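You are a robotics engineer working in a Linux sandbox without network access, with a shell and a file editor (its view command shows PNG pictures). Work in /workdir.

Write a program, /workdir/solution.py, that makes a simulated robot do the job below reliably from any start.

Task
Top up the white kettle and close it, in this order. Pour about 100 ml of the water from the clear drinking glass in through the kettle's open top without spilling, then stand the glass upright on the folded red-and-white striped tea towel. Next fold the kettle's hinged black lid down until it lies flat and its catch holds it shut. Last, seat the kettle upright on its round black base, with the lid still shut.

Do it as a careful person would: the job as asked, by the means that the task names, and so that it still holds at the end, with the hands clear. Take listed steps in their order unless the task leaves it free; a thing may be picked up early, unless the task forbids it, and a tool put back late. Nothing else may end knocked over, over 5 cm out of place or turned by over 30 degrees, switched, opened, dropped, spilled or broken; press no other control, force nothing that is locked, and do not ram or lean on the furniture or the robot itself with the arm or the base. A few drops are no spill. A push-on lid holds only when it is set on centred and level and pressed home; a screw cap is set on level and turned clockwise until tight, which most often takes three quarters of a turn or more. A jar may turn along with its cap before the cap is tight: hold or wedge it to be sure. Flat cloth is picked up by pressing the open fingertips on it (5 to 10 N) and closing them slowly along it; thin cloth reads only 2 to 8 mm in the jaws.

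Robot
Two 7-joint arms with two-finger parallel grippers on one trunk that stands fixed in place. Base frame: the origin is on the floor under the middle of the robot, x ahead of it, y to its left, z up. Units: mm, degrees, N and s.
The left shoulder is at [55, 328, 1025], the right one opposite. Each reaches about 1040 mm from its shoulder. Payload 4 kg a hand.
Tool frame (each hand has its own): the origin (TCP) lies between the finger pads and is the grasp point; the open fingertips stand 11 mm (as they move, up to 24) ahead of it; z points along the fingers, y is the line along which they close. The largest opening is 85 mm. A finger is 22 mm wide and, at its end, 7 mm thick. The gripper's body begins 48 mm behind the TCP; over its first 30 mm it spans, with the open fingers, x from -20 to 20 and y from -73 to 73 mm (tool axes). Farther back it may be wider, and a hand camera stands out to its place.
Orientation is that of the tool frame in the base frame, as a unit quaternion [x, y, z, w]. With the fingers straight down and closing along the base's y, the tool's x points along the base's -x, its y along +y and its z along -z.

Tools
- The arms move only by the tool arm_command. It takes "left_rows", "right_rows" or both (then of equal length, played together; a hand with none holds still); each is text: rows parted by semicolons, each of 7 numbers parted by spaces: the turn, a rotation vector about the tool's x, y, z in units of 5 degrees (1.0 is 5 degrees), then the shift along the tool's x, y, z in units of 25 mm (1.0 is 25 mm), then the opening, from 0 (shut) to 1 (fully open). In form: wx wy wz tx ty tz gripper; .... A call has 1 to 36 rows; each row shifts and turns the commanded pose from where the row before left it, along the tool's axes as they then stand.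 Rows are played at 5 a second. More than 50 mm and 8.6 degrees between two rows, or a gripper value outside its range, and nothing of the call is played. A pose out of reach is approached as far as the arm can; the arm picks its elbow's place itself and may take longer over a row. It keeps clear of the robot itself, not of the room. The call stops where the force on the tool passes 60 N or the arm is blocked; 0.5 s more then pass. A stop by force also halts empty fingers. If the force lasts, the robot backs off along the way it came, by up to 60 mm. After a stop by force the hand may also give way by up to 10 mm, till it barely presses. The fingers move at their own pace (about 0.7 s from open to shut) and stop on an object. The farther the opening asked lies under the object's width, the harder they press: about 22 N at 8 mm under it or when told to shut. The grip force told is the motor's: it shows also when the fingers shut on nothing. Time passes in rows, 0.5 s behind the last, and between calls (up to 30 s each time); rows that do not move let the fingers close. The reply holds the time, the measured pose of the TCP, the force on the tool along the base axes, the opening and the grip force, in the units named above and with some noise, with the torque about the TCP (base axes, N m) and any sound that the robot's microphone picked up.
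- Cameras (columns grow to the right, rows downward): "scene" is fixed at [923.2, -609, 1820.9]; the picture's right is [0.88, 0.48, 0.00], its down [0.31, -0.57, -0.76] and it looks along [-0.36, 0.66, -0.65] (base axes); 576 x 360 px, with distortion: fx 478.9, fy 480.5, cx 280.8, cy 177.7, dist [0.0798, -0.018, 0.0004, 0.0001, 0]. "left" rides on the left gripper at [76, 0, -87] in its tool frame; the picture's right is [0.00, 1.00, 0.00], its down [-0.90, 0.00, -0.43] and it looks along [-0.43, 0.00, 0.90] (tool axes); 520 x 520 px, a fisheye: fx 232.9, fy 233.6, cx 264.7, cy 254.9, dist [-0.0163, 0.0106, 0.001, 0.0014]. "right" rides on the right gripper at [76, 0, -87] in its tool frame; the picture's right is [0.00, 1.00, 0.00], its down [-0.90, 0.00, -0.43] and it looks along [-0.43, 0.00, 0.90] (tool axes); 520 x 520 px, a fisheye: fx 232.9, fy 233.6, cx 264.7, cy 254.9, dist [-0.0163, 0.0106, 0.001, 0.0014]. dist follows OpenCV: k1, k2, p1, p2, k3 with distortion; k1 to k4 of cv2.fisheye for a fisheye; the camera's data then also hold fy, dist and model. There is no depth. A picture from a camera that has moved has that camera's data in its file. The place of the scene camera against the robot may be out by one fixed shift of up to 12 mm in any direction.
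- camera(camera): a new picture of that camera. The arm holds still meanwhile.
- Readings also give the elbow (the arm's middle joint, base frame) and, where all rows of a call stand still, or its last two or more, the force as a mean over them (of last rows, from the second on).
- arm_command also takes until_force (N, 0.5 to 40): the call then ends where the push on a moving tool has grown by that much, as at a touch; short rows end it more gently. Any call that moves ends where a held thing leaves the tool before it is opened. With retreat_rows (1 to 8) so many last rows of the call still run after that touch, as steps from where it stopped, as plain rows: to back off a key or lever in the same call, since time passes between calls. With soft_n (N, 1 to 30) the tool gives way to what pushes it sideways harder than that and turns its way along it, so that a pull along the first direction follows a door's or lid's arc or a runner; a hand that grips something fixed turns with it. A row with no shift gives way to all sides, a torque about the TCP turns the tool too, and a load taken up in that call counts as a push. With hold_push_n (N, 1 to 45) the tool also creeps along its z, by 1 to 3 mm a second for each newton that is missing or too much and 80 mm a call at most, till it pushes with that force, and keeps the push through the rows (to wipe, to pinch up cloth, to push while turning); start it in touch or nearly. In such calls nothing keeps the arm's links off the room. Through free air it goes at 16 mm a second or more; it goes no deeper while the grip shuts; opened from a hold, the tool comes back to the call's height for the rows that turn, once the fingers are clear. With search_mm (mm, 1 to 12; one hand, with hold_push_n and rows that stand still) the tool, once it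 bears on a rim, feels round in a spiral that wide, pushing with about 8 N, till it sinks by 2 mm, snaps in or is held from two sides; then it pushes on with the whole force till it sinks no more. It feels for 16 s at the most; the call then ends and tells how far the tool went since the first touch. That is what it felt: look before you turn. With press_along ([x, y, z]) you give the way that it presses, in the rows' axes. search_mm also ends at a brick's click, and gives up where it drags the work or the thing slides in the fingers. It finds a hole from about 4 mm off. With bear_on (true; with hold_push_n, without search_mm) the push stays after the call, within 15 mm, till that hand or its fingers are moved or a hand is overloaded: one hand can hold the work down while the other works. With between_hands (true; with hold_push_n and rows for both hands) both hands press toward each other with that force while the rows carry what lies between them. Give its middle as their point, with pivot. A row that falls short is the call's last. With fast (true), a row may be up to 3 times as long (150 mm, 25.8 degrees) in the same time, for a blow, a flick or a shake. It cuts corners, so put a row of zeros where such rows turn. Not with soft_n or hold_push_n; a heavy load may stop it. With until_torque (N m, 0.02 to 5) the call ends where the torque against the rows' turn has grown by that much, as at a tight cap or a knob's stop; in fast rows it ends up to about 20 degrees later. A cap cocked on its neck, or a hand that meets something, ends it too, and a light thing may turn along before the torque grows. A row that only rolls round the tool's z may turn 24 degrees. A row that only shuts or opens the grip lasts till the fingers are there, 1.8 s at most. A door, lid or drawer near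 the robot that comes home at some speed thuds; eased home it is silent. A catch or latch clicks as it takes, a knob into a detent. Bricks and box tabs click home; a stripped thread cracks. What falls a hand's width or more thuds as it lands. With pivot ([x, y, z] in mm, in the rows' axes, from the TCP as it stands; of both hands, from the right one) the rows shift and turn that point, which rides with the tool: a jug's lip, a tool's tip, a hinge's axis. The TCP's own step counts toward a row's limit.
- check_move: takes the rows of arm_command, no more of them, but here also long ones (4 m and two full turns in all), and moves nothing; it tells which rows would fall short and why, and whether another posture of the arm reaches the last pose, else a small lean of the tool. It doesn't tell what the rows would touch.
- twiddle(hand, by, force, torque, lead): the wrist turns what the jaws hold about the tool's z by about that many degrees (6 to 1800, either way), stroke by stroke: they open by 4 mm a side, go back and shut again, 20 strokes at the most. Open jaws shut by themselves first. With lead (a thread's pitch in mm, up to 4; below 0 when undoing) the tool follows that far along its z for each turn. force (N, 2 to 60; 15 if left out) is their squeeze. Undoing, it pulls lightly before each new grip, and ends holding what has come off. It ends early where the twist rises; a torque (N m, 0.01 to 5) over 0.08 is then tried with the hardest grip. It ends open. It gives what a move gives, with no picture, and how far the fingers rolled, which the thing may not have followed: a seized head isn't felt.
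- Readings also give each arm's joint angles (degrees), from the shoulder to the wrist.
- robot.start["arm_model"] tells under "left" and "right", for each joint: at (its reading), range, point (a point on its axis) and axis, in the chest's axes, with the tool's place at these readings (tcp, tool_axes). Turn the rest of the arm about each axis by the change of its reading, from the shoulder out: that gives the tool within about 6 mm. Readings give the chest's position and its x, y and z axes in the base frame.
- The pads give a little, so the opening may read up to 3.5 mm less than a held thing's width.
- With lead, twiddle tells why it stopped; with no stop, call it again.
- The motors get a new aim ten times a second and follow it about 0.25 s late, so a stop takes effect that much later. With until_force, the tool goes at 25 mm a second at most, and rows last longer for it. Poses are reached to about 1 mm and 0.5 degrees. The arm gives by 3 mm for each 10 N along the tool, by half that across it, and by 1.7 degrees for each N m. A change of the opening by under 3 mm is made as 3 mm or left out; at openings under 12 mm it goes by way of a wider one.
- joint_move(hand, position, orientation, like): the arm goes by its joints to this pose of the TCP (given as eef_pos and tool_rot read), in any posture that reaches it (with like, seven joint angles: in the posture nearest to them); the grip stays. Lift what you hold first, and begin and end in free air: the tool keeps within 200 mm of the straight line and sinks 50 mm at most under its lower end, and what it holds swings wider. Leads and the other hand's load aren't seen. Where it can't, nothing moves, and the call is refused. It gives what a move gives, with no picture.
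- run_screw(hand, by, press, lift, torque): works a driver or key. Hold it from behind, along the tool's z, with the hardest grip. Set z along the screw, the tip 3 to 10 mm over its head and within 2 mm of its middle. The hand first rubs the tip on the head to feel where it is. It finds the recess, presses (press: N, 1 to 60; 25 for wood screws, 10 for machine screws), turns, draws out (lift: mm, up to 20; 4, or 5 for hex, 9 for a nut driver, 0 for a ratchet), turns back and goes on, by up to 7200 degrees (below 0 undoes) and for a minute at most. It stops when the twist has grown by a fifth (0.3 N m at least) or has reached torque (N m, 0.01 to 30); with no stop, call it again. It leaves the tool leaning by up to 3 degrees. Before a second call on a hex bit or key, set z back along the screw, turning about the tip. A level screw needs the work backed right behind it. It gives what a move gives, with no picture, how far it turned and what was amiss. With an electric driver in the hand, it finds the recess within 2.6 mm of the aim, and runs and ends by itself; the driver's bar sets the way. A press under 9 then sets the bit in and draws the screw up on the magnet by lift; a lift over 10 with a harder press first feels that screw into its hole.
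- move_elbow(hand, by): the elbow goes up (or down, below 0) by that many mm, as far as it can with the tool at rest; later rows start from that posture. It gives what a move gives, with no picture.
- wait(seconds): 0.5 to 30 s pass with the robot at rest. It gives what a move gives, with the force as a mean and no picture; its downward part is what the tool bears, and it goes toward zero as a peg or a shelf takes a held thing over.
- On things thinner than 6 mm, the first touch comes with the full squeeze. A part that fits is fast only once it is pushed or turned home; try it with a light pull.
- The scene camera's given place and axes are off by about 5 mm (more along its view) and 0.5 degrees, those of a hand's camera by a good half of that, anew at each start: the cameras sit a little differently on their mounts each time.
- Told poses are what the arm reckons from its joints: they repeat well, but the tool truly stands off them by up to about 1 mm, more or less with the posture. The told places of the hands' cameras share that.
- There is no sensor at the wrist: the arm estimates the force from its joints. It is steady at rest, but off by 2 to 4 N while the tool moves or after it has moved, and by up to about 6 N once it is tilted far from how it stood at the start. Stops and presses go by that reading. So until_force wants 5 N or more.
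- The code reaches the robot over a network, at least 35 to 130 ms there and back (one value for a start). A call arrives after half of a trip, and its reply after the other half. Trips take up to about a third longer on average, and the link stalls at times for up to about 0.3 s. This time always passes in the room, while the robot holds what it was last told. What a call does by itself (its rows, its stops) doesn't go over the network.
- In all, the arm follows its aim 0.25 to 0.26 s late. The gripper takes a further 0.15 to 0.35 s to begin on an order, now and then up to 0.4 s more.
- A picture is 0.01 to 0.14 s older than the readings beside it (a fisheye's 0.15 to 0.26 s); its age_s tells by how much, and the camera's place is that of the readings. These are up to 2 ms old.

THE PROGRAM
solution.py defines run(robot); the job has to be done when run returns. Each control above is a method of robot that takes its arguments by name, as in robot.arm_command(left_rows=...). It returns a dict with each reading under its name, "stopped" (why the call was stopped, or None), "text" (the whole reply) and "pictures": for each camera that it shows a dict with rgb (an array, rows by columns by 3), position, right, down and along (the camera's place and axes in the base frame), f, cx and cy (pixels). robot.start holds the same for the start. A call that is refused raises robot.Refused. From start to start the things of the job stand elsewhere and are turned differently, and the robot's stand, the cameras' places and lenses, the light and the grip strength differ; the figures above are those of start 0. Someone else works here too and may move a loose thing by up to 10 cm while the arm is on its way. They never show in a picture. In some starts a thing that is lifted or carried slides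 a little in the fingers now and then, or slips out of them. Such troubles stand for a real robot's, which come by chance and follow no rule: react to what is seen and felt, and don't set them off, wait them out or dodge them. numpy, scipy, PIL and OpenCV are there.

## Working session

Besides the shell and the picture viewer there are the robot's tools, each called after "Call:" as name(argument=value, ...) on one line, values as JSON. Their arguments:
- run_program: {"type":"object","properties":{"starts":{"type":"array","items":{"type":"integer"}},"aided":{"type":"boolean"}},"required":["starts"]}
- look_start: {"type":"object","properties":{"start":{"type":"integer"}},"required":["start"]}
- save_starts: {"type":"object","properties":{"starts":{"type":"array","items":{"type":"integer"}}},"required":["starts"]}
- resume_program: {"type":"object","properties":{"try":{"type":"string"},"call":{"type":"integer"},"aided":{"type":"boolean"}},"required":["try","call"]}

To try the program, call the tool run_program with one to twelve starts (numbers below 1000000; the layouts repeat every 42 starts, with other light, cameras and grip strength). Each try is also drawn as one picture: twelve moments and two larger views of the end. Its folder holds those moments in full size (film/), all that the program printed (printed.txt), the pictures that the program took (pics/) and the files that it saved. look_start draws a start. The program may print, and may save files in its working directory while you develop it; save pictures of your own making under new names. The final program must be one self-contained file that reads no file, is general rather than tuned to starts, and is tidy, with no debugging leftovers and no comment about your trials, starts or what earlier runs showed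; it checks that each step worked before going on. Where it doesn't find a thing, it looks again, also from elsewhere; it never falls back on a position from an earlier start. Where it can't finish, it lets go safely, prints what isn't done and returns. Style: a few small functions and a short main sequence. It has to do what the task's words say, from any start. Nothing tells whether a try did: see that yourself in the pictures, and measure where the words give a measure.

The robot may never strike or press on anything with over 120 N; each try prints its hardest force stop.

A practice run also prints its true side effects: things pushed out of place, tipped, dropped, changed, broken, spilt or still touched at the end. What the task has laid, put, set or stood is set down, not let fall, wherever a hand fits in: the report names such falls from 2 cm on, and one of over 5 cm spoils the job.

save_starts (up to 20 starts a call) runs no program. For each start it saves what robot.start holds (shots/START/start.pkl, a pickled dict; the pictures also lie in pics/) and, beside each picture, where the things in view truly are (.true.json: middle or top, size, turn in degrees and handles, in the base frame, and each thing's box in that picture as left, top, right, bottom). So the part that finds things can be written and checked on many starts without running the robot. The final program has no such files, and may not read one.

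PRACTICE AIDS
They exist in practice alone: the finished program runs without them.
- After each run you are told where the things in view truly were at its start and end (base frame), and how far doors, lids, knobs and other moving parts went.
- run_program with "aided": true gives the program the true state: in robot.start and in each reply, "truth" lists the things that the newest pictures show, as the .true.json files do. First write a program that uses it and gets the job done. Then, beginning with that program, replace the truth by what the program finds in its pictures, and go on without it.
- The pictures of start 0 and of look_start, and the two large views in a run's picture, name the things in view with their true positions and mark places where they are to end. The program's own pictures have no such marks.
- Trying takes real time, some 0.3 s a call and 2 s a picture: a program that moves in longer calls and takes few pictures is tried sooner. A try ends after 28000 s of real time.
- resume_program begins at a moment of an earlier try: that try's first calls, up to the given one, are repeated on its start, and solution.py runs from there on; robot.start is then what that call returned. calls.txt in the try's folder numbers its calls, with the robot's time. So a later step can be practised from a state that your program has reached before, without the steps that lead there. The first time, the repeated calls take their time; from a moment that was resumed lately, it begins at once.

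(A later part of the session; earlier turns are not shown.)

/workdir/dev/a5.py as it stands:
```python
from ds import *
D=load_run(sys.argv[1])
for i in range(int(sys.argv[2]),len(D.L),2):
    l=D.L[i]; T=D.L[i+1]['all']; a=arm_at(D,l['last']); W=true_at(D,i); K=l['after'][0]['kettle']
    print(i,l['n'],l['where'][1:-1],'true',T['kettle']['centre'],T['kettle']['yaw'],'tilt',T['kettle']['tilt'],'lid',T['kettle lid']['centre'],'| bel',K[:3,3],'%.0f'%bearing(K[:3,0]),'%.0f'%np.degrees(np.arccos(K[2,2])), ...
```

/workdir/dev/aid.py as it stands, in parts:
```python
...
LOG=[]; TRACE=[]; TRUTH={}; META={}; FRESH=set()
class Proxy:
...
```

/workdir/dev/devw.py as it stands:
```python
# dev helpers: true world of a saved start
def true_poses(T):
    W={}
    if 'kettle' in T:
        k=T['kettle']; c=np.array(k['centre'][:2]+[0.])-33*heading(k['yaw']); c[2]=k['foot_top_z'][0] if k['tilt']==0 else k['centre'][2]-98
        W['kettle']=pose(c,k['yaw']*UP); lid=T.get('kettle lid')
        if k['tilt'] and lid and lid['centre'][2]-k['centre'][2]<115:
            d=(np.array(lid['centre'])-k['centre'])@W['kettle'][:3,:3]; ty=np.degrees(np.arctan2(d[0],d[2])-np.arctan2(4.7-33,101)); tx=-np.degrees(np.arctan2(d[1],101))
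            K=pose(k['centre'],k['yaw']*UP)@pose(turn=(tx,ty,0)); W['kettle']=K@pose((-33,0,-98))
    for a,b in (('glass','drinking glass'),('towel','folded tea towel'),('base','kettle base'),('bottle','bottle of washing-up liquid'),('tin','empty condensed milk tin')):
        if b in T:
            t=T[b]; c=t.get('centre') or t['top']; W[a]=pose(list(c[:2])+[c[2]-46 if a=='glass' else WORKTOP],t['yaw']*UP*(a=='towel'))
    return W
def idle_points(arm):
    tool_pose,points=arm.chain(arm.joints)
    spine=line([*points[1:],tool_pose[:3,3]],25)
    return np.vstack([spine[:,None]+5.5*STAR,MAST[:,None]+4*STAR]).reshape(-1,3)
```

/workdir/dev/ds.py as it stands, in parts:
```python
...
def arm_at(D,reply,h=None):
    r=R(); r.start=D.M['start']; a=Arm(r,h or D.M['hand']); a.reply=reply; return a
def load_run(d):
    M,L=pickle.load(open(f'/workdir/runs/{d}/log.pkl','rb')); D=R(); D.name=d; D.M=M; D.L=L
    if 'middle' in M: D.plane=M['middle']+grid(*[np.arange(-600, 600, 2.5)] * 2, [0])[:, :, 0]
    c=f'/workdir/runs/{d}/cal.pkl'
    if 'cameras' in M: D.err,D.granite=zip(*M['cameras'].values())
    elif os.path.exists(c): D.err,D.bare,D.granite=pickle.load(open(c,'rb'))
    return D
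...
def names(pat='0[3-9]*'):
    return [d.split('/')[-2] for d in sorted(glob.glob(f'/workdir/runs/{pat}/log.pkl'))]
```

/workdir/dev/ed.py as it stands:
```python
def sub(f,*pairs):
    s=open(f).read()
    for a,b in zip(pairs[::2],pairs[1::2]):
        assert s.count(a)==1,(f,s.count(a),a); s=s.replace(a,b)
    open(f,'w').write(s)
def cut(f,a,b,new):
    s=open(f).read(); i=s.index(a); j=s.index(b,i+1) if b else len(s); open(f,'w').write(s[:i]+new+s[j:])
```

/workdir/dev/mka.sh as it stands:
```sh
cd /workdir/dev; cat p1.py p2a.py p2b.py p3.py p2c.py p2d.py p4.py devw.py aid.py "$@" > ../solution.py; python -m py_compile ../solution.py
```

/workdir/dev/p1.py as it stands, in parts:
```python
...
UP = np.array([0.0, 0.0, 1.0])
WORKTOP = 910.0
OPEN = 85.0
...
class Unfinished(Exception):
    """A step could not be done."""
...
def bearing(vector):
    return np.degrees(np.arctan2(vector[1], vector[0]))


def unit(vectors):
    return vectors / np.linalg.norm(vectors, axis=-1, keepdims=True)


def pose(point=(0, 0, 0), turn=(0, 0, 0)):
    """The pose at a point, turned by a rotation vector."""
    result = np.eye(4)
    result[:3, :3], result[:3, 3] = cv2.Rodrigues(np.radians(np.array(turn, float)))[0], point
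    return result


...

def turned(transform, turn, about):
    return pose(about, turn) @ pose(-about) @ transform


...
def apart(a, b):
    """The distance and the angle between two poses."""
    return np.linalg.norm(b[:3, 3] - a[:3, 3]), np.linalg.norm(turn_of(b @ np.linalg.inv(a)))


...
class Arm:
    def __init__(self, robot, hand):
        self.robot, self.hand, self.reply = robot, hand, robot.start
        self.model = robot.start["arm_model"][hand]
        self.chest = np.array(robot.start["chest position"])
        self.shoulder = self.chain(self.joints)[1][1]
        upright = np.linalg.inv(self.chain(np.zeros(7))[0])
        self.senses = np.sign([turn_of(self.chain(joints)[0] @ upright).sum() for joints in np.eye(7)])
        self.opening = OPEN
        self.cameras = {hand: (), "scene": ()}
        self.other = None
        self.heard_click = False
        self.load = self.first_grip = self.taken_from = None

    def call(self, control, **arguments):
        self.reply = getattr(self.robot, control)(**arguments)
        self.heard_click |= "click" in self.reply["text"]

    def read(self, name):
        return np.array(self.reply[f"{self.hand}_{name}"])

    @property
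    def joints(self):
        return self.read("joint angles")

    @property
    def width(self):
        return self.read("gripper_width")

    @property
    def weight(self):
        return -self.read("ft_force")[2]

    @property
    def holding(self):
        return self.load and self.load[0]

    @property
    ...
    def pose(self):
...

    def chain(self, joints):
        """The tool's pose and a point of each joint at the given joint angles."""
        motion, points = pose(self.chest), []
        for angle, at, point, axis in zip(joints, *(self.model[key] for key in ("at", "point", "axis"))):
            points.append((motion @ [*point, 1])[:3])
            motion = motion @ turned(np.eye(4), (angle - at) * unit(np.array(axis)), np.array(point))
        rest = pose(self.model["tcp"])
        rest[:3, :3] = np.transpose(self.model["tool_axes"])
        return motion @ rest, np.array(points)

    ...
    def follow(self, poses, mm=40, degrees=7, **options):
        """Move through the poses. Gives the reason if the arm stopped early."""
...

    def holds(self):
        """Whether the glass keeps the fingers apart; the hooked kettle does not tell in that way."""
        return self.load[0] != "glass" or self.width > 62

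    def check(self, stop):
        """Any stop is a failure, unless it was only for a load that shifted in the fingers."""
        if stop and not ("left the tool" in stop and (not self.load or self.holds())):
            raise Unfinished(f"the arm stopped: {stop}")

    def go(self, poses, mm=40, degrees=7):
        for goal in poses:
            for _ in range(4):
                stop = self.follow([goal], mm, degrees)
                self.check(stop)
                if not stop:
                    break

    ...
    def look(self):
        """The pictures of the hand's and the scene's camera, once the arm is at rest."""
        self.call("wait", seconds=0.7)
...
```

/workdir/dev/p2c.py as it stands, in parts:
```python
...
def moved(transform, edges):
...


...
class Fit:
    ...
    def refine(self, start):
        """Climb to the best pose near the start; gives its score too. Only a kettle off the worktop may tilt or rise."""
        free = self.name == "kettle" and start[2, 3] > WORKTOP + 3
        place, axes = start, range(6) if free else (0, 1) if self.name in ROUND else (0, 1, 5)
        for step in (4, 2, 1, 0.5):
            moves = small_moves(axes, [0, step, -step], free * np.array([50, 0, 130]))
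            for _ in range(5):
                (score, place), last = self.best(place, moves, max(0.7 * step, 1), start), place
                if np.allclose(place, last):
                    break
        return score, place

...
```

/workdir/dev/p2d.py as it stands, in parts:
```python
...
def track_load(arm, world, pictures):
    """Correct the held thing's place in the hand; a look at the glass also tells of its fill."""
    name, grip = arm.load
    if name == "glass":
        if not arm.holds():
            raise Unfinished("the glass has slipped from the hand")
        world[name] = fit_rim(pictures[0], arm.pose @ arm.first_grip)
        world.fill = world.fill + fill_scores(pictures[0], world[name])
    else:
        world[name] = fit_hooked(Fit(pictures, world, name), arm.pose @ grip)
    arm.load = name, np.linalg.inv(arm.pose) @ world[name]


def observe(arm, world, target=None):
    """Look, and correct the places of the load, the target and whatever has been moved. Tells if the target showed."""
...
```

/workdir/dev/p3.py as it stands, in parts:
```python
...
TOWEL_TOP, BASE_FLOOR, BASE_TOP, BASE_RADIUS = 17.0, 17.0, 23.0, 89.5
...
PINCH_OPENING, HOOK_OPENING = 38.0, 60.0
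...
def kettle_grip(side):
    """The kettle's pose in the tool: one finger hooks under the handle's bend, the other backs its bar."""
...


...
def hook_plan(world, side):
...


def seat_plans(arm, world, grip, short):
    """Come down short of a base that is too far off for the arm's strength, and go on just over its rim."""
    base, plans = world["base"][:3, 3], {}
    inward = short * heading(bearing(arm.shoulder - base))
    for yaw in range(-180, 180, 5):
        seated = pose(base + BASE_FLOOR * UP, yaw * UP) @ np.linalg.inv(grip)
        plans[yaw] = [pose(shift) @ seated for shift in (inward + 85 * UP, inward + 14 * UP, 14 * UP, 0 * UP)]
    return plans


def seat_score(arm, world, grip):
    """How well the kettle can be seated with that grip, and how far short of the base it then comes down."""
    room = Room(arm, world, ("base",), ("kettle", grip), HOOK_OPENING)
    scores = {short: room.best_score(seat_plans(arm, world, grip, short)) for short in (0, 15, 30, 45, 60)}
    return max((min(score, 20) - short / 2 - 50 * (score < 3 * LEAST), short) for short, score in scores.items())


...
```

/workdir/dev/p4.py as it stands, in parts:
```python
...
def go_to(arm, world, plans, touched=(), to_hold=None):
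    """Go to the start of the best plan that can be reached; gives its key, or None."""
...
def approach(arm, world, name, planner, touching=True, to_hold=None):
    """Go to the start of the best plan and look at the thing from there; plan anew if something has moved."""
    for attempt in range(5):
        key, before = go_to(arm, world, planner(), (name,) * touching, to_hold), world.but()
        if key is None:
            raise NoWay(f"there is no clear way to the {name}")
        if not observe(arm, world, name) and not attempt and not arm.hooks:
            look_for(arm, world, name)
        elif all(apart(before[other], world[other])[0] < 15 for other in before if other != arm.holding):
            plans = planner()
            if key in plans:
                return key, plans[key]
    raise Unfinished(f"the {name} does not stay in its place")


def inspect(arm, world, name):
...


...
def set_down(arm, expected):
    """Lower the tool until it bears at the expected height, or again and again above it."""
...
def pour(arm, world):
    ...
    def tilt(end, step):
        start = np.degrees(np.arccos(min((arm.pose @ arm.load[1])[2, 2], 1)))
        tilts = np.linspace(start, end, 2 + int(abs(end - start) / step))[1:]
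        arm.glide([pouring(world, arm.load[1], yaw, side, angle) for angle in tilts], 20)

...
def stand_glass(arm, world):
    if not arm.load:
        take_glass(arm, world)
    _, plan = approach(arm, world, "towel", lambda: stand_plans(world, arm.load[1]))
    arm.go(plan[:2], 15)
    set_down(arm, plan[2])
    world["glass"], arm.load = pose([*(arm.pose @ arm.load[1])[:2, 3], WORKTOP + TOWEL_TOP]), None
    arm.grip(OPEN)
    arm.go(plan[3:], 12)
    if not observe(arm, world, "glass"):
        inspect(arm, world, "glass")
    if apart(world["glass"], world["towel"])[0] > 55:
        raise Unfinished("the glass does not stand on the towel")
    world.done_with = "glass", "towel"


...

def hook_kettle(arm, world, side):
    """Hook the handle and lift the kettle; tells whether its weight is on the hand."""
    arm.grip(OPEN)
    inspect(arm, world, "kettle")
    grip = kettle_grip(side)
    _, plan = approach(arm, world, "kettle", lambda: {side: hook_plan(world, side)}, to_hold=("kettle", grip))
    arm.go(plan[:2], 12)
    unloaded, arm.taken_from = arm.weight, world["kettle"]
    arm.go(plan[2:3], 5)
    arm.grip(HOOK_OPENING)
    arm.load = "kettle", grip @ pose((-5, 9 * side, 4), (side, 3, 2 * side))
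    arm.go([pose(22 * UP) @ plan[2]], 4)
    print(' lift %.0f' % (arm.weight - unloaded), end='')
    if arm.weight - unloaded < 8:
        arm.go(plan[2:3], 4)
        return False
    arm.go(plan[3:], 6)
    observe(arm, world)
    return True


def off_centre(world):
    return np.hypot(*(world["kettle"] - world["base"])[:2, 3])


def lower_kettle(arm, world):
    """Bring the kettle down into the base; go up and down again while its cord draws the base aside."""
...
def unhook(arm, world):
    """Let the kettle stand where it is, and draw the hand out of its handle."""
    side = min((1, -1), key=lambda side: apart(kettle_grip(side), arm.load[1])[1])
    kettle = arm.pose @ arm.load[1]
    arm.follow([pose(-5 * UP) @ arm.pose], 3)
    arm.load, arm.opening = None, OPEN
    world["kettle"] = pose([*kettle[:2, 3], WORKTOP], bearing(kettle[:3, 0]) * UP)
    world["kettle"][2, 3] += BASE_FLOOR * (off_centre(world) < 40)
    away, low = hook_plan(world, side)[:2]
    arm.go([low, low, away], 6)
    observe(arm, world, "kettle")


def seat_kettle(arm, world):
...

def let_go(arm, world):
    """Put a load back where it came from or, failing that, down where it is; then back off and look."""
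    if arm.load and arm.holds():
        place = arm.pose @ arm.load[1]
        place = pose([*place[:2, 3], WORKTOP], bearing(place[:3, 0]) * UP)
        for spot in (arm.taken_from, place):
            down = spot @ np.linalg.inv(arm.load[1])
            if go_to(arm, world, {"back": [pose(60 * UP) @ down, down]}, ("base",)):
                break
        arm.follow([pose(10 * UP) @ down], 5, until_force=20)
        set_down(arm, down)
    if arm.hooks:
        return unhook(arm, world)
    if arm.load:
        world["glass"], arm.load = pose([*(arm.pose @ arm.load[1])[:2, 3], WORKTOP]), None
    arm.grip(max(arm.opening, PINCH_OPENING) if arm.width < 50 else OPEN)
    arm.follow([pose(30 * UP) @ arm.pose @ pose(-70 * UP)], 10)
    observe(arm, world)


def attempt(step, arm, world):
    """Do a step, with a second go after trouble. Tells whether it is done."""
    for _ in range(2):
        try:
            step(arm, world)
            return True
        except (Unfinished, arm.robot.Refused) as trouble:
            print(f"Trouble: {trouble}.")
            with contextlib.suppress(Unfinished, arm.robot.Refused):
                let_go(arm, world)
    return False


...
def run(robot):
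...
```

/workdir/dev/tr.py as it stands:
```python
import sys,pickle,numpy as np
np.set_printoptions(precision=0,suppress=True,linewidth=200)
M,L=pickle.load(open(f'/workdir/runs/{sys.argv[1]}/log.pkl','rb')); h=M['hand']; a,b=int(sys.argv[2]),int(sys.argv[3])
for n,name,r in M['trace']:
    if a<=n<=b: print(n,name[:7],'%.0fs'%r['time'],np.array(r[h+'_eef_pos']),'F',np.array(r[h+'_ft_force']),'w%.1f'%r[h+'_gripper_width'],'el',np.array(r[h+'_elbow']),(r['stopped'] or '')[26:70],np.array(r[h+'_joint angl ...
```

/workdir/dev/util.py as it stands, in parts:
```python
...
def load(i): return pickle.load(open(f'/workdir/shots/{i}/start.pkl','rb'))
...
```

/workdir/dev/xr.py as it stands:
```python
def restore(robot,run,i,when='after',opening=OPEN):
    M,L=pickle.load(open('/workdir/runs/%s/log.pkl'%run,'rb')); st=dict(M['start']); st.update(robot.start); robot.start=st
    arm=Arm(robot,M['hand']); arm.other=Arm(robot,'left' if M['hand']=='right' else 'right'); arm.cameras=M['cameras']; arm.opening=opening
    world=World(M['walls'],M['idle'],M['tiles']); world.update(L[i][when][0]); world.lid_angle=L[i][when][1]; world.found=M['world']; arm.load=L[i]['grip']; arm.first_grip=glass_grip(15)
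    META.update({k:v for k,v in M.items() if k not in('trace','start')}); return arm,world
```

```bash
cd /workdir/dev; python tr.py 045_start5419 445 468; python - <<'E'
import pickle
M,L=pickle.load(open('/workdir/runs/044_start4239/log.pkl','rb'))
print([ (l['n'],l['where'][1:-1]) for l in L[::2] if l.get('load') and l['load'][0]=='kettle'])
n=[l['n'] for l in L[::2] if l.get('load') and l['load'][0]=='kettle']
import subprocess
print(subprocess.run(f'python tr.py 044_start4239 {n[0]-3} {n[-1]+8}',shell=True,capture_output=True,text=True).stdout)
E
```

```text
445 wait 625s [ 855.  415. 1131.] F [  2.   2. -14.] w64.3 el [ 350.  110. 1236.]  
448 arm_com 628s [ 862.  407. 1127.] F [ 2. -4. -5.] w53.1 el [ 344.  119. 1253.] d): the held thing left the tool; the comman 
449 arm_com 630s [ 883.  432. 1152.] F [-1.  0.  2.] w56.3 el [ 329.  201. 1322.] d): the held thing left the tool; the comman 
450 arm_com 632s [ 884.  432. 1149.] F [-4.  7. 15.] w60.2 el [ 327.  223. 1332.]  
451 arm_com 636s [ 877.  454. 1130.] F [-0. -3.  3.] w60.5 el [ 333.  222. 1327.] nd): the arm was blocked (hand on something  
452 joint_m 638s [ 866.  408. 1130.] F [-0.  4.  4.] w60.5 el [ 314.  206. 1336.]  
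453 joint_m 640s [ 834.  239. 1111.] F [2. 1. 4.] w60.5 el [ 264.  117. 1325.]  
454 joint_m 642s [ 799.   77. 1108.] F [-1.  5. 16.] w54.4 el [ 217.   55. 1302.]  
455 arm_com 644s [ 800.   76. 1105.] F [-0.  0.  3.] w60.8 el [ 218.   57. 1304.] d): the force on the tool changed by as much 
456 arm_com 645s [ 800.   76. 1105.] F [0. 0. 2.] w60.8 el [ 219.   59. 1305.] d): the force on the tool changed by as much 
457 arm_com 647s [ 800.   76. 1105.] F [-0. -1.  3.] w60.8 el [ 220.   60. 1306.] d): the force on the tool changed by as much 
458 arm_com 648s [ 800.   76. 1105.] F [-1.  2.  4.] w60.8 el [ 220.   62. 1307.] d): the force on the tool changed by as much 
459 arm_com 649s [ 801.   76. 1105.] F [-0.  2.  7.] w61.1 el [ 219.   58. 1304.]  
460 arm_com 652s [ 787.   87. 1099.] F [-2. -1.  4.] w85.1 el [ 228.   62. 1302.] nd): the force on the tool passed its limit  
461 arm_com 653s [ 787.   86. 1100.] F [-2.  0.  6.] w85.1 el [ 227.   56. 1297.]  
462 joint_m 654s [ 777.  130. 1102.] F [ 2. -3.  7.] w85.1 el [ 247.  131. 1345.]  
463 joint_m 656s [ 768.  165. 1094.] F [-0.  1.  0.] w85.1 el [ 254.  162. 1358.]  
464 joint_m 659s [ 757.  209. 1090.] F [ 1. -0.  1.] w85.1 el [ 276.  221. 1369.]  
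465 wait 660s [ 757.  209. 1090.] F [ 1. -0.  1.] w85.1 el [ 276.  221. 1369.]  
468 joint_m 664s [ 761.  223. 1091.] F [ 1. -1.  0.] w85.1 el [ 274.  273. 1382.]  
[(198, ['seat_kettle', 'hook_kettle', 'observe']), (212, ['seat_kettle', 'lower_kettle', 'approach', 'observe']), (218, ['seat_kettle', 'lower_kettle', 'observe']), (222, ['seat_kettle', 'lower_kettle', 'observe']), (226, ['seat_kettle', 'lower_kettle', 'observe']), (230, ['seat_kettle', 'lower_kettle', 'observe'])]
195 arm_com 249s [ 815.  116. 1047.] F [ -0.   0. -14.] w62.0 el [ 356.  338. 1324.]  
196 arm_com 254s [ 814.  114. 1130.] F [ -0.   0. -15.] w62.0 el [ 315.  335. 1360.]  
197 wait 255s [ 814.  115. 1130.] F [ -1.   0. -15.] w62.0 el [ 315.  336. 1360.]  
200 joint_m 259s [ 816.  150. 1129.] F [ -0.   0. -15.] w62.0 el [ 294.  295. 1373.]  
201 joint_m 262s [ 820.  202. 1131.] F [ -2.   0. -15.] w61.6 el [ 273.  232. 1374.]  
202 joint_m 264s [ 824.  253. 1133.] F [ -1.   1. -15.] w61.2 el [ 264.  168. 1356.]  
203 joint_m 265s [ 827.  288. 1133.] F [ -0.   1. -15.] w61.2 el [ 265.  136. 1337.]  
204 joint_m 267s [ 828.  306. 1134.] F [ -1.   1. -16.] w62.0 el [ 268.  130. 1331.]  
205 joint_m 269s [ 830.  324. 1134.] F [  0.   0. -15.] w61.6 el [ 273.  116. 1317.]  
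206 joint_m 272s [ 831.  341. 1134.] F [ -0.  -0. -16.] w61.6 el [ 281.  105. 1303.]  
207 joint_m 275s [ 832.  359. 1133.] F [ -1.   1. -16.] w61.2 el [ 289.  104. 1296.]  
208 joint_m 278s [ 836.  376. 1133.] F [ -1.   0. -16.] w60.7 el [ 301.   99. 1280.]  
209 joint_m 280s [ 837.  394. 1134.] F [ -2.   2. -14.] w69.5 el [ 313.   97. 1267.]  
210 joint_m 282s [ 840.  428. 1133.] F [ -0.   0. -16.] w60.7 el [ 344.  105. 1240.]  
211 wait 283s [ 840.  428. 1133.] F [  0.  -0. -17.] w62.0 el [ 343.  104. 1239.]  
214 arm_com 288s [ 843.  428. 1140.] F [  1.   0. -17.] w61.6 el [ 331.  110. 1260.]  
215 arm_com 291s [ 847.  422. 1089.] F [ 0. -2. -6.] w60.5 el [ 343.   87. 1219.] nd): the held thing left the tool; the comma 
216 arm_com 292s [ 843.  426. 1070.] F [-0. -4. -3.] w60.7 el [ 347.   79. 1203.]  
217 wait 293s [ 842.  428. 1069.] F [-1. -3. -4.] w60.5 el [ 348.   79. 1202.]  
220 arm_com 300s [ 843.  406. 1062.] F [-3. -2.  0.] w60.7 el [ 346.   35. 1116.]  
221 wait 301s [ 843.  406. 1061.] F [-2. -2.  0.] w60.7 el [ 346.   35. 1116.]  
224 arm_com 305s [ 844.  408. 1068.] F [  1.   1. -14.] w60.1 el [ 344.   40. 1136.]  
225 wait 307s [ 844.  407. 1069.] F [  1.   1. -14.] w60.1 el [ 344.   40. 1136.]  
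228 arm_com 312s [ 839.  399. 1060.] F [-2. -0. -5.] w60.7 el [ 362.   43. 1087.]  
229 wait 314s [ 839.  400. 1060.] F [-3. -0. -4.] w60.7 el [ 362.   44. 1089.]  
232 arm_com 318s [ 839.  400. 1052.] F [-1.  1. -1.] w60.5 el [ 363.   43. 1083.]  
233 arm_com 320s [ 850.  438. 1034.] F [-2.  0. -2.] w85.1 el [ 368.   77. 1161.]  
234 arm_com 321s [ 850.  437. 1035.] F [-4. -1. -3.] w85.1 el [ 367.   77. 1163.]  
235 arm_com 324s [ 802.  390. 1047.] F [1. 2. 0.] w85.1 el [ 317.   39. 1186.]  
236 wait 325s [ 802.  390. 1047.] F [ 1.  2. -0.] w85.1 el [ 317.   39. 1186.]  
```

```bash
cd /workdir/dev; cat > a11.py <<'E'
from ds import *
# swing from moment readings while carrying the kettle
for d in names(sys.argv[1]):
    try: D=load_run(d)
    except Exception as e: continue
    h=D.M.get('hand')
    ls=[l for l in D.L[::2] if l.get('load') and l['load'][0]=='kettle']
    if len(ls)<2: continue
    tr=[(n,k,r) for n,k,r in D.M['trace'] if ls[0]['n']-7<=n<=ls[1]['n']+4]
    out=[]; M0=np.array(tr[0][2][h+'_moment']); P0=arm_at(D,tr[0][2]).pose
    for n,k,r in tr[3:]:
        a=arm_at(D,r); M=np.array(r[h+'_moment'])-M0; lever=np.array([M[1],-M[0],0])/15*1000
        out.append('%s%.0f/%.0f'%(k[0] if k[0]!='a' else '',abs((bearing(-lever)-bearing(a.pose[:3,2])+180)%360-180)-90,np.linalg.norm(lever))+('!' if r['stopped'] else '')+('W' if a.width>66 else ''))
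    print(d[9:],' '.join(out[:24]))
E
python a11.py '04[2-5]*'
```

```text
4200 -5/133 -6/118! -5/133 w-3/134 j-5/122 j-14/131 j-10/135 j-10/125 j-16/118 j-10/120 j-9/125 j-11/123 j-7/112 j-21/118 j-14/112 w-16/112 -20/128 -21/116 w-21/113
4208 -18/79 -6/113 -8/119 w-7/119 j-9/117 j-14/120 j-3/126 j-9/120 j-3/117 j-1/127 j-6/118 j-3/114 j-9/128 j-4/115 j-11/121 w-4/125 -8/120 0/113 w-0/113
4209 -8/65 0/106 2/104 w5/107 j3/107 j11/89 j5/83 j4/87 w-2/94 7/101 5/87 w5/84
4213 -11/76 -6/120 -13/121 w-13/121 j-12/120 j-12/115 w-13/126 -1/124 -6/101 w-8/110
4216 -24/69 -22/120 -18/108 w-17/104 j-11/99 j-10/101 w-11/100 -11/110 -17/108 w-18/108
4217 -28/61 -16/108 -15/110 w-18/113 j-12/104 j-14/96 j-14/98 j-20/88 j-7/84 j-9/90 j-3/84 j-5/79 j-1/83 j5/71 j-2/80 j10/83 j14/88 w14/98 17/104 9/83 w10/91
4218 6/67 -4/92 -10/119 w-9/115 j-4/113 j-8/107 w-8/113 -8/119 -20/109 w-20/110
4219 9/59 7/117 2/116 w1/118 j5/111 j4/120 j5/105 w9/109 10/114 -0/99 w7/109
4221 -19/58 0/99 -14/116 w-14/113 j-15/109 j-15/118 j-1/115 j-5/117 j-5/111 w-4/111 -8/117 2/120 w2/121
4211 2/82 -8/122 -9/122 w-7/121 j-6/103 j-6/107 j-4/120 w-5/104 -6/124 -5/119 w-5/120
4222 -6/66 -6/108 -13/100 w-15/103 j-4/95 j-8/98 j-4/90 j-24/85 j-8/80 j-18/90 j-17/86 w-11/83 -14/83 -62/23! -24/63
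4225 -22/81 -14/114 -17/112 w-10/111 j-8/133 j-10/137 j-7/139 w-6/133 -10/142 -8/122 w-8/122
4226 7/81 3/118 -12/109 w-13/108 j-1/112 j-2/117 j1/115 w0/117 -0/117 3/113 w3/116
4227 1/57 -5/106 -13/100 w-7/82 j7/138 j6/116 j17/136 j10/121 w4/128 12/122 19/121 w18/132
4228 -4/72 -12/114 -11/114 w-12/114 j-16/118 j-17/102 j-6/105 w-6/100 -12/104 -1/96 w-2/96
4229 -12/67 -2/129 2/126 w3/128 j-12/115 j2/124 w-5/111 -10/119 -4/111 w-3/109
4230 -7/83 -10/119 -14/110 w-13/108 j-17/108 j-7/106W j-6/103 j-2/105 w-1/104 -6/107 -8/100 w-7/103
4231 -8/70 8/102 -5/116 w-4/112 j-11/108 j-6/103 j-7/115 j0/103 j3/105 j1/108 j-3/109 j7/115 j4/115 j8/104 j7/117 w7/116 9/119 17/112 w16/110
4232 -8/73 -13/110 -7/109 w-3/102 j-11/114 j-7/111 w-4/114 -5/108 -0/108 w-1/100
4233 12/76 -3/113 -6/128 w-6/127 j4/104 j-5/110 j-8/102 j-6/110 j-8/98 j-15/95 j-14/109 j-5/101 j-13/111 w-11/106 2/100 -1/104 w-1/104
4234 -17/67 -7/104 -9/101 w-13/106 j-16/119 j-12/100 j-9/96 j-10/113 j-15/96 j-8/111 j-7/102 w-4/105 -8/101 -6/99 w-8/98
4235 21/71 -3/103 -7/103 w-7/104 j8/107 j4/107 j-7/106 j3/106 j-3/97 j2/105 j12/101 j1/105 j3/103 j17/100 w14/105 15/117 5/94 w4/95
4236 -1/81 2/114 -10/124 w-10/118 j-2/110 j-12/119 j-8/108 w-9/104 -1/103 -5/101 w-3/101
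4237 14/73 -11/104 -5/105 w-5/105 j-3/107 j-3/108 w-2/108 3/112 1/106 w-5/110
4238 1/71 -7/114 -2/110 w-2/109 j1/115 j-8/121 j6/110 j-3/112 w-3/113 -3/108 1/106 w-0/109
4239 0/71 -0/95 -4/104 w-4/105 j0/101 j-4/100 j-2/91 j-1/99 j-11/100 j-5/93 j-3/95 j-0/93 j-9/93 j-8/22W j3/85 w2/90 3/71 24/9! 64/4
4240 8/56 8/106 -0/97 w-1/104 j-8/104 j2/110 j1/98 j1/106 j-6/106 j-10/106 w-10/105 1/100 -2/106 w-6/107
4241 1/94 2/113 6/115 w11/120 j3/124 j9/115 j12/103 j9/114 w6/117 7/114 13/97 w14/95
5043 4/61 -2/107 -17/109 w-17/109 j-3/103 j-9/102 w-8/105 2/102 -1/97W w-3/101W
5137 -4/56 -14/101 -16/120 w-15/120 j-6/113 j1/99 w-8/97 -9/108 -6/105 w-11/112
5182 -1/67 -3/109 -2/113 w-4/108 j-7/115 j-6/107 w-6/107 -1/119 6/86 w5/86
5226 -13/76 -6/120 -7/108 w-6/106 j14/119 j3/116 w3/119 -12/109 -17/96! -2/108
5269 -13/68 -6/121 -5/107 w-4/108 j2/97W w-12/106 j2/109 j10/104 j11/101
5312 10/76 3/109 3/108 w2/108 j1/109 j-17/110 j10/96 w11/95 -2/93 4/102 w-1/100
5355 -18/57 -23/105 -23/115 w-15/101 j-12/118 j-17/101 j-17/108 j-24/113 j-14/106 j-18/111 j-16/110 j-16/110 j-17/106 j-13/104 j-16/119 j-4/113 j-8/109 j-7/110 j-14/99 j-4/107 j-12/101 -16/103 -4/95! -7/76
5399 -10/102 -14/142 -5/129 w-3/125 j-1/127 j4/137 j-8/136 j-5/138 j2/121 j-3/132 w-4/131 -1/136 -7/137 w-8/138
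5419 -5/88 -13/117 -7/108 w-7/108 j16/112 j10/95 w-16/23 38/77! 70/9! 35/41
5464 -7/62 -5/114 -7/117 w-14/114 j-14/112 j-3/110 j-15/117 w-15/119 -8/115 0/116 w0/112
5507 -17/67 -2/102 -3/105 w-1/106 j-2/104 j16/111 w7/110 6/111 8/109 w8/111
```

```bash
cd /workdir/dev; cp p1.py p1_c10.py; cp p3.py p3_c10.py; cp p4.py p4_c10.py; cp p2c.py p2c_c10.py; ls ../runs/045_start5419; python - <<'E'
from ed import *
sub('p1.py','''        self.opening = OPEN
        self.cameras''','''        self.opening, self.tare = OPEN, 0.0
        self.cameras''',
'''        return -self.read("ft_force")[2]
''','''        return -self.read("ft_force")[2] - self.tare
''')
cut('p1.py','    def holds(self):','    def go(self','''    def holds(self):
        """Whether the glass keeps the fingers apart, or the kettle weighs on them wherever it has to hang free."""
        if self.hooks:
            return self.weight > 6 or (self.pose @ self.load[1])[2, 3] < WORKTOP + 45
        return self.width > 62

    def check(self, stop=None):
        """A lost load is a failure; so is a stop, unless it was only for a load that shifted in the fingers."""
        if self.load and not self.holds():
            raise Unfinished(f"the {self.holding} has slipped from the hand")
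        if stop and "left the tool" not in stop:
            raise Unfinished(f"the arm stopped: {stop}")

''')
sub('p2d.py','''    name, grip = arm.load
    if name == "glass":
        if not arm.holds():
            raise Unfinished("the glass has slipped from the hand")
''','''    arm.check()
    name, grip = arm.load
    if name == "glass":
''')
sub('p2c.py','''Only a kettle off the worktop may tilt or rise."""
        free = self.name == "kettle" and start[2, 3] > WORKTOP + 3
''','''Only a kettle in the air or on its base may tilt."""
        on_base = "base" in self.world and apart(start, self.world["base"])[0] < 160
        free = self.name == "kettle" and (on_base or start[2, 3] > WORKTOP + 3)
''')
sub('p3.py','''    base, plans = world["base"][:3, 3], {}
''','''    base, hand, plans = world["base"][:3, 3], np.linalg.inv(grip), {}
''','''        seated = pose(base + BASE_FLOOR * UP, yaw * UP) @ np.linalg.inv(grip)
''','''        seated = pose(base + BASE_FLOOR * UP, (yaw - bearing(hand[:3, 2])) * UP) @ hand
''','''def seat_score(arm''','''def from_afar(plans):
    """The plans that lead somewhere, begun 100 mm farther back."""
    return {key: [pose(100 * unit((plan[0] - plan[1])[:3, 3])) @ plan[0], *plan] for key, plan in plans.items() if plan[1:]}


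def seat_score(arm''')
sub('p4.py','''    """Go to the start of the best plan and look at the thing from there; plan anew if something has moved."""
''','''    """Go to the start of the best plan and look at the thing from there; plan anew if something has moved.

    The open lid falls at a touch, so the kettle is first looked at from farther off.
    """
    if name == "kettle" and world.lid_angle and go_to(arm, world, from_afar(planner()), (name,) * touching) is not None:
        observe(arm, world, name)
''')
cut('p4.py','def hook_kettle','def off_centre','''def hook_kettle(arm, world, side):
    """Hook the handle and lift the kettle. Tells whether it hangs as it should; if not, it is down again."""
    arm.grip(OPEN)
    inspect(arm, world, "kettle")
    grip = kettle_grip(side)
    _, plan = approach(arm, world, "kettle", lambda: {side: hook_plan(world, side)}, to_hold=("kettle", grip))
    arm.go(plan[:2], 12)
    arm.tare, arm.taken_from = arm.tare + arm.weight, world["kettle"]
    arm.go(plan[2:3], 5)
    arm.grip(HOOK_OPENING)
    arm.load = "kettle", grip @ pose((-5, 9 * side, 4), (side, 3, 2 * side))
    arm.follow([pose(22 * UP) @ plan[2]], 4)
    print(' lift %.0f' % arm.weight, end='')
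    if arm.weight > 8:
        arm.go(plan[3:], 6)
        observe(arm, world)
        if apart(arm.load[1], grip)[1] < 18:
            return True
    arm.go(plan[2:3], 4)
    return False


''')
cut('p4.py','def let_go','def attempt','''def let_go(arm, world):
    """Put a load back where it came from or, failing that, down where it is; then back off and look."""
    if arm.load:
        below = standing(arm.pose @ arm.load[1])
        with contextlib.suppress(Unfinished):
            arm.check()
            for spot in (arm.taken_from, below):
                down = spot @ np.linalg.inv(arm.load[1])
                if go_to(arm, world, {"back": [pose(60 * UP) @ down, down]}, ("base",)):
                    break
            arm.follow([pose(10 * UP) @ down], 5, until_force=20)
            set_down(arm, down)
        world[arm.holding], arm.load = standing(arm.pose @ arm.load[1]), None
    arm.grip(max(arm.opening, PINCH_OPENING) if arm.width < 50 else OPEN)
    back = arm.pose @ pose(-70 * UP)
    arm.follow([back, pose(30 * UP) @ back], 10)
    observe(arm, world)


''')
E
grep -n "holds()" p*.py | grep -v _c10 | grep -v _old | grep -v _c5
```

```text
calls.txt
film
film.png
log.pkl
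pics
printed.txt
solution.py
p1.py:267:        if self.load and not self.holds():
p4.py:187:        if arm.holds():
p4.py:189:        if arm.holds():
```

```bash
cd /workdir/dev; python - <<'E'
from ed import *
cut('p4.py','def let_go','def attempt','''def let_go(arm, world):
    """Set a load down, where it came from if it is up in the air; then open the hand, back off and look."""
    if arm.load and arm.holds() and arm.aloft:
        down = arm.taken_from @ np.linalg.inv(arm.load[1])
        with contextlib.suppress(Unfinished):
            go_to(arm, world, {"back": [pose(60 * UP) @ down, down]}, ("base",))
    if arm.load and arm.holds():
        down = standing(arm.load_pose) @ np.linalg.inv(arm.load[1])
        arm.follow([pose(10 * UP) @ down], 5, until_force=20)
        set_down(arm, down)
        if arm.hooks:
            return unhook(arm, world)
    if arm.load:
        world[arm.holding], arm.load = standing(arm.load_pose), None
    arm.grip(max(arm.opening, PINCH_OPENING) if arm.width < 50 else OPEN)
    back = arm.pose @ pose(-70 * UP)
    arm.follow([back, pose(30 * UP) @ back], 10)
    observe(arm, world)


''')
sub('p4.py','''    kettle = arm.pose @ arm.load[1]
    arm.follow([pose(-5 * UP) @ arm.pose], 3)
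    arm.load, arm.opening = None, OPEN
    world["kettle"] = pose([*kettle[:2, 3], WORKTOP], bearing(kettle[:3, 0]) * UP)
    world["kettle"][2, 3] += BASE_FLOOR * (off_centre(world) < 40)
''','''    world["kettle"], arm.load = standing(arm.load_pose), None
    world["kettle"][2, 3] += BASE_FLOOR * (off_centre(world) < 40)
    arm.follow([pose(-5 * UP) @ arm.pose], 3)
    arm.opening = OPEN
''','''    world["glass"], arm.load = pose([*(arm.pose @ arm.load[1])[:2, 3], WORKTOP + TOWEL_TOP]), None
''','''    world["glass"], arm.load = pose(TOWEL_TOP * UP) @ standing(arm.load_pose), None
''','min((arm.pose @ arm.load[1])[2, 2], 1)','min(arm.load_pose[2, 2], 1)')
sub('p1.py','''    def chain(self, joints):''','''    @property
    def load_pose(self):
        return self.pose @ self.load[1]

    @property
    def aloft(self):
        return self.load_pose[2, 3] > WORKTOP + 45

    def chain(self, joints):''','''        if self.hooks:
            return self.weight > 6 or (self.pose @ self.load[1])[2, 3] < WORKTOP + 45
        return self.width > 62
''','''        return (self.weight > 6 or not self.aloft) if self.hooks else self.width > 62
''','''def turned(transform''','''def standing(place):
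    """The upright pose on the worktop under a pose."""
    return pose([*place[:2, 3], WORKTOP], bearing(place[:3, 0]) * UP)


def turned(transform''')
E
sh mka.sh; python - <<'E'
d={}
def f():
    class A: pass
    a=A(); a.h='k'
    d[a.h],a.h=1,None
f(); print(d)
E
```

```text
{'k': 1}
```

```bash
cd /workdir/dev; cat > x11.py <<'E'

def run(robot):
    robot=Proxy(robot); M,L=pickle.load(open('/workdir/runs/045_start5419/log.pkl','rb')); i=[k for k,l in enumerate(L) if l['n']==441][0]
    arm,world=restore(robot,'045_start5419',i,opening=60); arm.tare=-2; arm.taken_from=L[i-2]['after'][0]['kettle']; world.done_with=('glass','towel')
    first=[1]
    def step(arm,world):
        if first and first.pop():
            observe(arm,world); lower_kettle(arm,world); unhook(arm,world)
        seat_kettle(arm,world)
    try: print(attempt(step,arm,world))
    except Exception as e: traceback.print_exc(file=sys.stdout)
    META['trace']=TRACE; META['start']={k:v for k,v in robot.start.items()}; pickle.dump((META,LOG),open('log.pkl','wb'))
E
sh mka.sh xr.py x11.py; sed -n 443,449p ../runs/045_start5419/calls.txt | cut -c1-150
```

```text
443 621.7 s joint_move
444 623.4 s joint_move
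445 624.7 s wait
446 624.7 s camera
447 624.8 s camera
448 628.3 s arm_command
449 630.5 s arm_command
```

Call:
resume_program(try="045_start5419", call=445, aided=true)

```text
start 5419: the program ran to its end; ended at 751 s after 59 calls; force stops 0; side effects: none; picture: runs/048_start5419/film.png
truly, at the start (base frame, mm): drinking glass middle [608.0, 65.0, 956.0], turned 143.0 degrees; kettle middle [881.0, -23.0, 1008.0], turned 89.0 degrees; folded tea towel middle [604.0, 340.0, 918.0], turned 143.0 degrees; kettle lid middle [880.0, -1.0, 1166.0], turned to 81.8 degrees (shut 0.0, open 82.0); kettle base top [953.0, 324.0, 927.0], turned -107.0 degrees
truly, at the end (base frame, mm): drinking glass middle [601.0, 338.0, 973.0], turned 170.0 degrees; kettle middle [878.0, 399.0, 1017.0], turned 159.0 degrees; folded tea towel middle [604.0, 340.0, 918.0], turned 144.0 degrees; kettle lid middle [876.0, 410.0, 1121.0], turned to -0.0 degrees (shut 0.0, open 82.0); kettle base top [989.0, 304.0, 927.0], turned -99.0 degrees; kettle base middle [989.0, 304.0, 922.0], turned -9.0 degrees; kettle base plug middle [1088.0, 140.0, 1080.0], turned -90.0 degrees; kettle base cord middle [1069.0, 272.0, 957.0]; top kitchen unit drawer middle [725.0, 199.0, 787.0], slid to 0.0 (shut 0.0, open 475.0); washing-up liquid cap middle [1008.0, -69.0, 1091.0], turned -90.0 degrees; empty condensed milk tin middle [1030.0, 30.0, 951.0], turned -180.0 degrees; bottle of washing-up liquid middle [1008.0, -69.0, 1002.0], turned -90.0 degrees
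truly, parts that move: kettle lid turns from 0 (shut) to 82 (open) degrees: 81.8 at the start, -0 to 82 on the way, -0 at the end; top kitchen unit drawer slides from 0 (shut) to 475 (open) mm: 0 at the start, 0 to 0 on the way, 0 at the end; tap spout turns from 0 (shut) to 60 (open) degrees: 0 at the start, 0 to 0 on the way, 0 at the end; second kitchen unit drawer slides from 0 (shut) to 475 (open) mm: 0 at the start, 0 to 0 on the way, 0 at the end; tap lever turns from 0 (shut) to 40 (open) degrees: -0 at the start, -0 to -0 on the way, -0 at the end; kettle switch turns from 0 (shut) to 14 (open) degrees: -0 at the start, -0 to 0.1 on the way, -0 at the end
 short 0Trouble: the kettle has slipped from the hand.
 MOVED2 ke 125 ERR2 ke 59/5 seats [ 3. 12.] arrange [60.  0.] UNSEEN6 ke MOVED6 ba 23 ERR6 ke 69/34 UNSEEN8 ke ERR8 ke 64/29 UNSEEN12 ke ERR12 ke 74/45 UNSEEN16 ke MOVED16 ba 27 ERR16 ke 87/55 ERR20 ke 5/81Trouble: there is no clear way to the kettle.
False
```

View /workdir/runs/048_start5419/film.png

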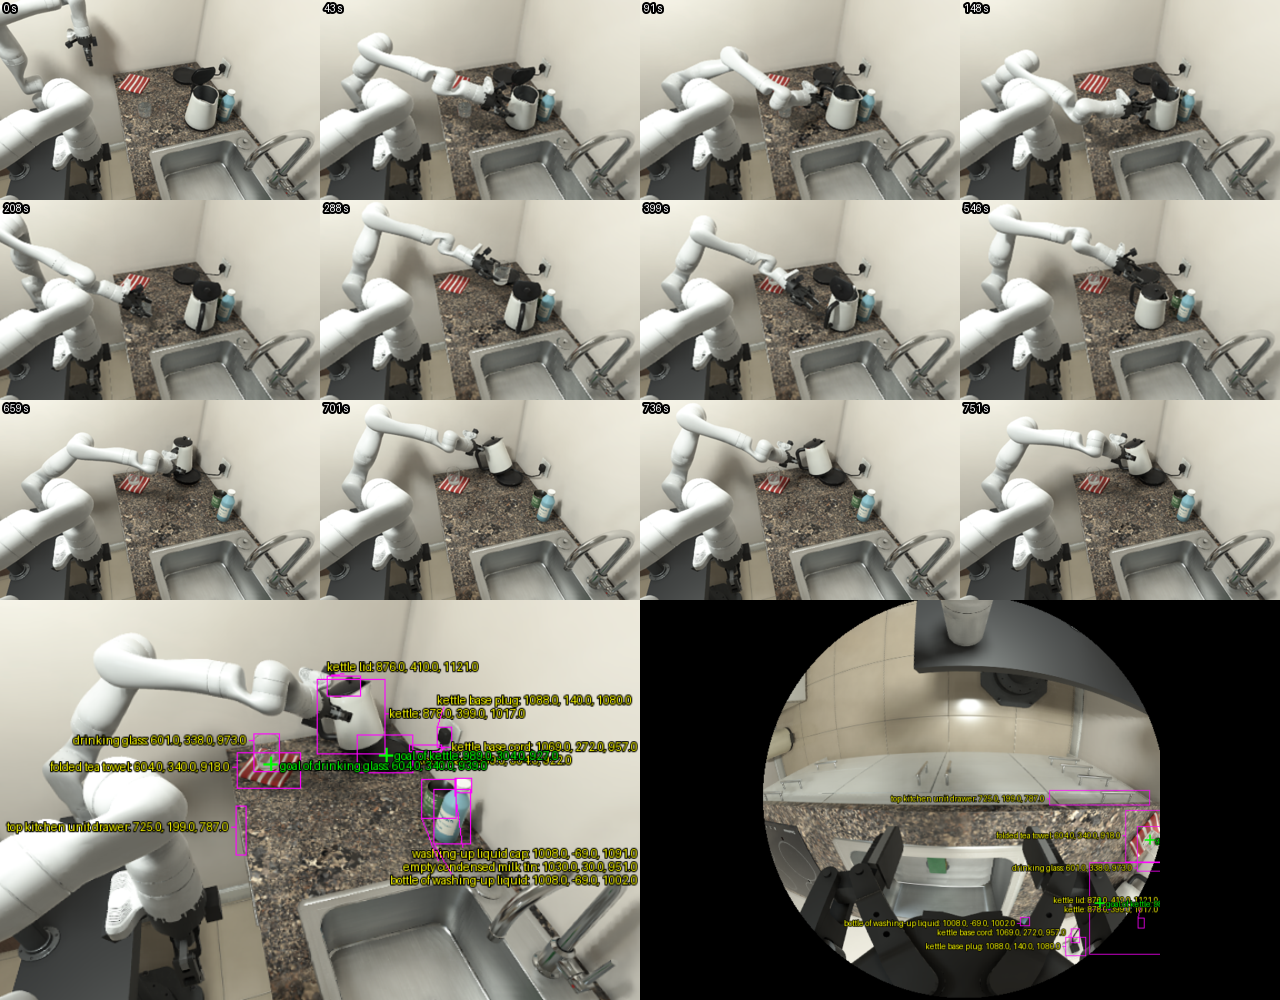

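```bash
cd /workdir/dev; python a5.py 048_start5419 0; python tr.py 048_start5419 0 30; cat lk.py
```

```text
0 2 ['observe'] true [927.0, 408.0, 1071.0] -172.0 tilt 24 lid [979.0, 443.0, 1154.0] | bel [ 954.1  409.3 1000. ] 170 3 tool yaw 47 base [953. 324.] [955.9 324.2]
2 9 ['let_go', 'observe'] true [911.0, 379.0, 1031.0] -145.0 tilt 0 lid [934.0, 395.0, 1132.0] | bel [970.1 447.5 891.2] -149 3 tool yaw 35 base [958. 325.] [955.9 324.2]
4 17 ['seat_kettle', 'inspect', 'approach', 'observe'] true [911.0, 379.0, 1031.0] -145.0 tilt 0 lid [934.0, 395.0, 1132.0] | bel [970.1 447.5 891.2] -149 3 tool yaw 40 base [958. 325.] [961.4 323.2]
6 23 ['seat_kettle', 'best_side', 'arrange_kettle', 'approach', 'observe'] true [903.0, 413.0, 1026.0] 180.0 tilt 19 lid [925.0, 443.0, 1124.0] | bel [970.1 447.5 891.2] -149 3 tool yaw 29 base [964. 302.] [965.9 300.2]
8 28 ['seat_kettle', 'best_side', 'arrange_kettle', 'approach', 'look_for', 'observe'] true [894.0, 411.0, 1023.0] -173.0 tilt 20 lid [903.0, 443.0, 1122.0] | bel [970.1 447.5 891.2] -149 3 tool yaw 30 base [964. 302.] [965.9 300.2]
1 wait 626s [ 857.  410. 1129.] F [  1.  -3. -11.] w61.1 el [ 348.  110. 1238.]  
4 joint_m 630s [ 858.  407. 1123.] F [  1.  -2. -14.] w61.4 el [ 348.  113. 1242.] eld thing left the tool; the commanded pose  
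5 joint_m 633s [ 861.  350. 1140.] F [1. 0. 2.] w60.2 el [ 315.  134. 1297.]  
6 arm_com 635s [ 861.  349. 1140.] F [1. 0. 2.] w84.8 el [ 315.  134. 1297.]  
7 arm_com 637s [ 805.  310. 1186.] F [-1. -1.  0.] w84.8 el [ 255.  130. 1340.]  
8 wait 638s [ 805.  311. 1186.] F [-0. -0.  1.] w84.8 el [ 255.  129. 1339.]  
11 arm_com 650s [ 805.  311. 1186.] F [-0. -0.  1.] w84.8 el [ 255.  129. 1339.]  
12 joint_m 652s [ 815.  288. 1152.] F [-0.  1.  3.] w84.8 el [ 279.  174. 1349.]  
13 joint_m 655s [ 825.  265. 1118.] F [-1.  0.  2.] w84.8 el [ 305.  187. 1336.]  
14 joint_m 656s [ 835.  243. 1083.] F [-0.  0.  2.] w84.8 el [ 339.  194. 1309.]  
15 joint_m 658s [ 840.  228. 1059.] F [2. 0. 2.] w84.8 el [ 364.  196. 1283.]  
16 wait 659s [ 840.  228. 1060.] F [2. 1. 1.] w84.8 el [ 364.  196. 1284.]  
19 arm_com 664s [ 840.  228. 1060.] F [2. 1. 1.] w37.8 el [ 364.  196. 1284.]  
20 joint_m 666s [ 858.  355. 1103.] F [ 2. -2.  2.] w37.8 el [ 346.  284. 1330.]  
21 joint_m 667s [ 863.  394. 1117.] F [-1. -3. -1.] w38.1 el [ 344.  311. 1334.]  
22 wait 668s [ 863.  394. 1118.] F [-2. -2.  1.] w38.1 el [ 344.  311. 1335.]  
25 joint_m 682s [ 891.  332. 1172.] F [ 1. -1.  1.] w37.8 el [ 354.  275. 1320.]  
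26 joint_m 684s [ 891.  332. 1091.] F [-0.  0.  2.] w37.8 el [ 361.  271. 1313.]  
27 wait 685s [ 891.  332. 1092.] F [-0.  0.  2.] w37.8 el [ 361.  271. 1313.]  
30 wait 692s [ 891.  332. 1091.] F [-0.  0.  2.] w37.8 el [ 361.  271. 1313.]  
from ov import *
# lk.py run:index:name ... -> hand+scene overlays of the program's answer, with scores at before/after/truth
ims=[]
for a in sys.argv[1:]:
    d,i,n=a.split(':'); i=int(i); d=names('*_start'+d)[-1] if '_' not in d else d; D=load_run(d); W=true_at(D,i)
    wb,wa=world_at(D,i),world_at(D,i,'after'); ps=[pic(D,i),pic(D,i+1)]
    if D.L[i]['load']: wb[D.L[i]['load'][0]]=wa[D.L[i]['load'][0]]
    sc=lambda P,pp=ps:Fit(pp,wb,n).refine(P)[0]
    print(a,D.L[i]['where'],'before %.0f after %.0f'%(sc(wb[n]),sc(wa[n])),'truth %.0f (%.0f+%.0f)'%(sc(W[n]),sc(W[n],ps[:1]),sc(W[n],ps[1:])) if n in W else '')
    for p in ps:
        im=np.clip(255*(p.data['rgb']/255.)**0.7,0,255).astype(np.uint8); s=400/im.shape[0] if im.shape[0]==520 else 1.6
        c=p.project(wa[n][None,:3,3])[0]; o=np.zeros(2) if im.shape[0]==520 else 200-s*c
        im=cv2.warpAffine(im,np.array([[s,0,o[0]],[0,s,o[1]]]),(400,400))
        for P,col in ((wa[n],(255,0,0)),)+(((W[n],(0,255,0)),) if n in W else ()):
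            E=moved(P,np.vstack(list(exact_edges(n,wa.lid_angle).values()))); E=E[np.abs(np.sum(unit(E[:,0]-p.eye)*E[:,2],1))<0.065]; E=E[p.sees(E[:,0],blockers(wb.but(**{n:P}),n))]
            for u in p.project(E[:,0])*s+o: cv2.circle(im,tuple(np.round(u*16).astype(int)),12,col,-1,cv2.LINE_AA,4)
        cv2.putText(im,a,(2,14),0,0.5,(255,255,0),1); ims.append(im)
util.save('v.png',util.grid(ims,4))Traceback (most recent call last):
  File "/workdir/dev/a5.py", line 4, in <module>
    l=D.L[i]; T=D.L[i+1]['all']; a=arm_at(D,l['last']); W=true_at(D,i); K=l['after'][0]['kettle']
                                                                          ~^^^^^^^^^
KeyError: 'after'
```

```bash
cd /workdir/dev; python lk.py 048_start5419:0:kettle 048_start5419:2:kettle 048_start5419:4:kettle 048_start5419:6:kettle
```

```text
048_start5419:0:kettle ['attempt', 'observe', 'observe'] before 51 after 51 truth 299 (122+190)
048_start5419:2:kettle ['attempt', 'let_go', 'observe', 'observe'] before -3 after 211 truth 334 (110+232)
048_start5419:4:kettle ['attempt', 'seat_kettle', 'inspect', 'approach', 'observe', 'observe'] before 142 after 142 truth 318 (188+138)
048_start5419:6:kettle ['attempt', 'seat_kettle', 'best_side', 'arrange_kettle', 'approach', 'observe', 'observe'] before 113 after 113 truth 304 (108+174)
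```

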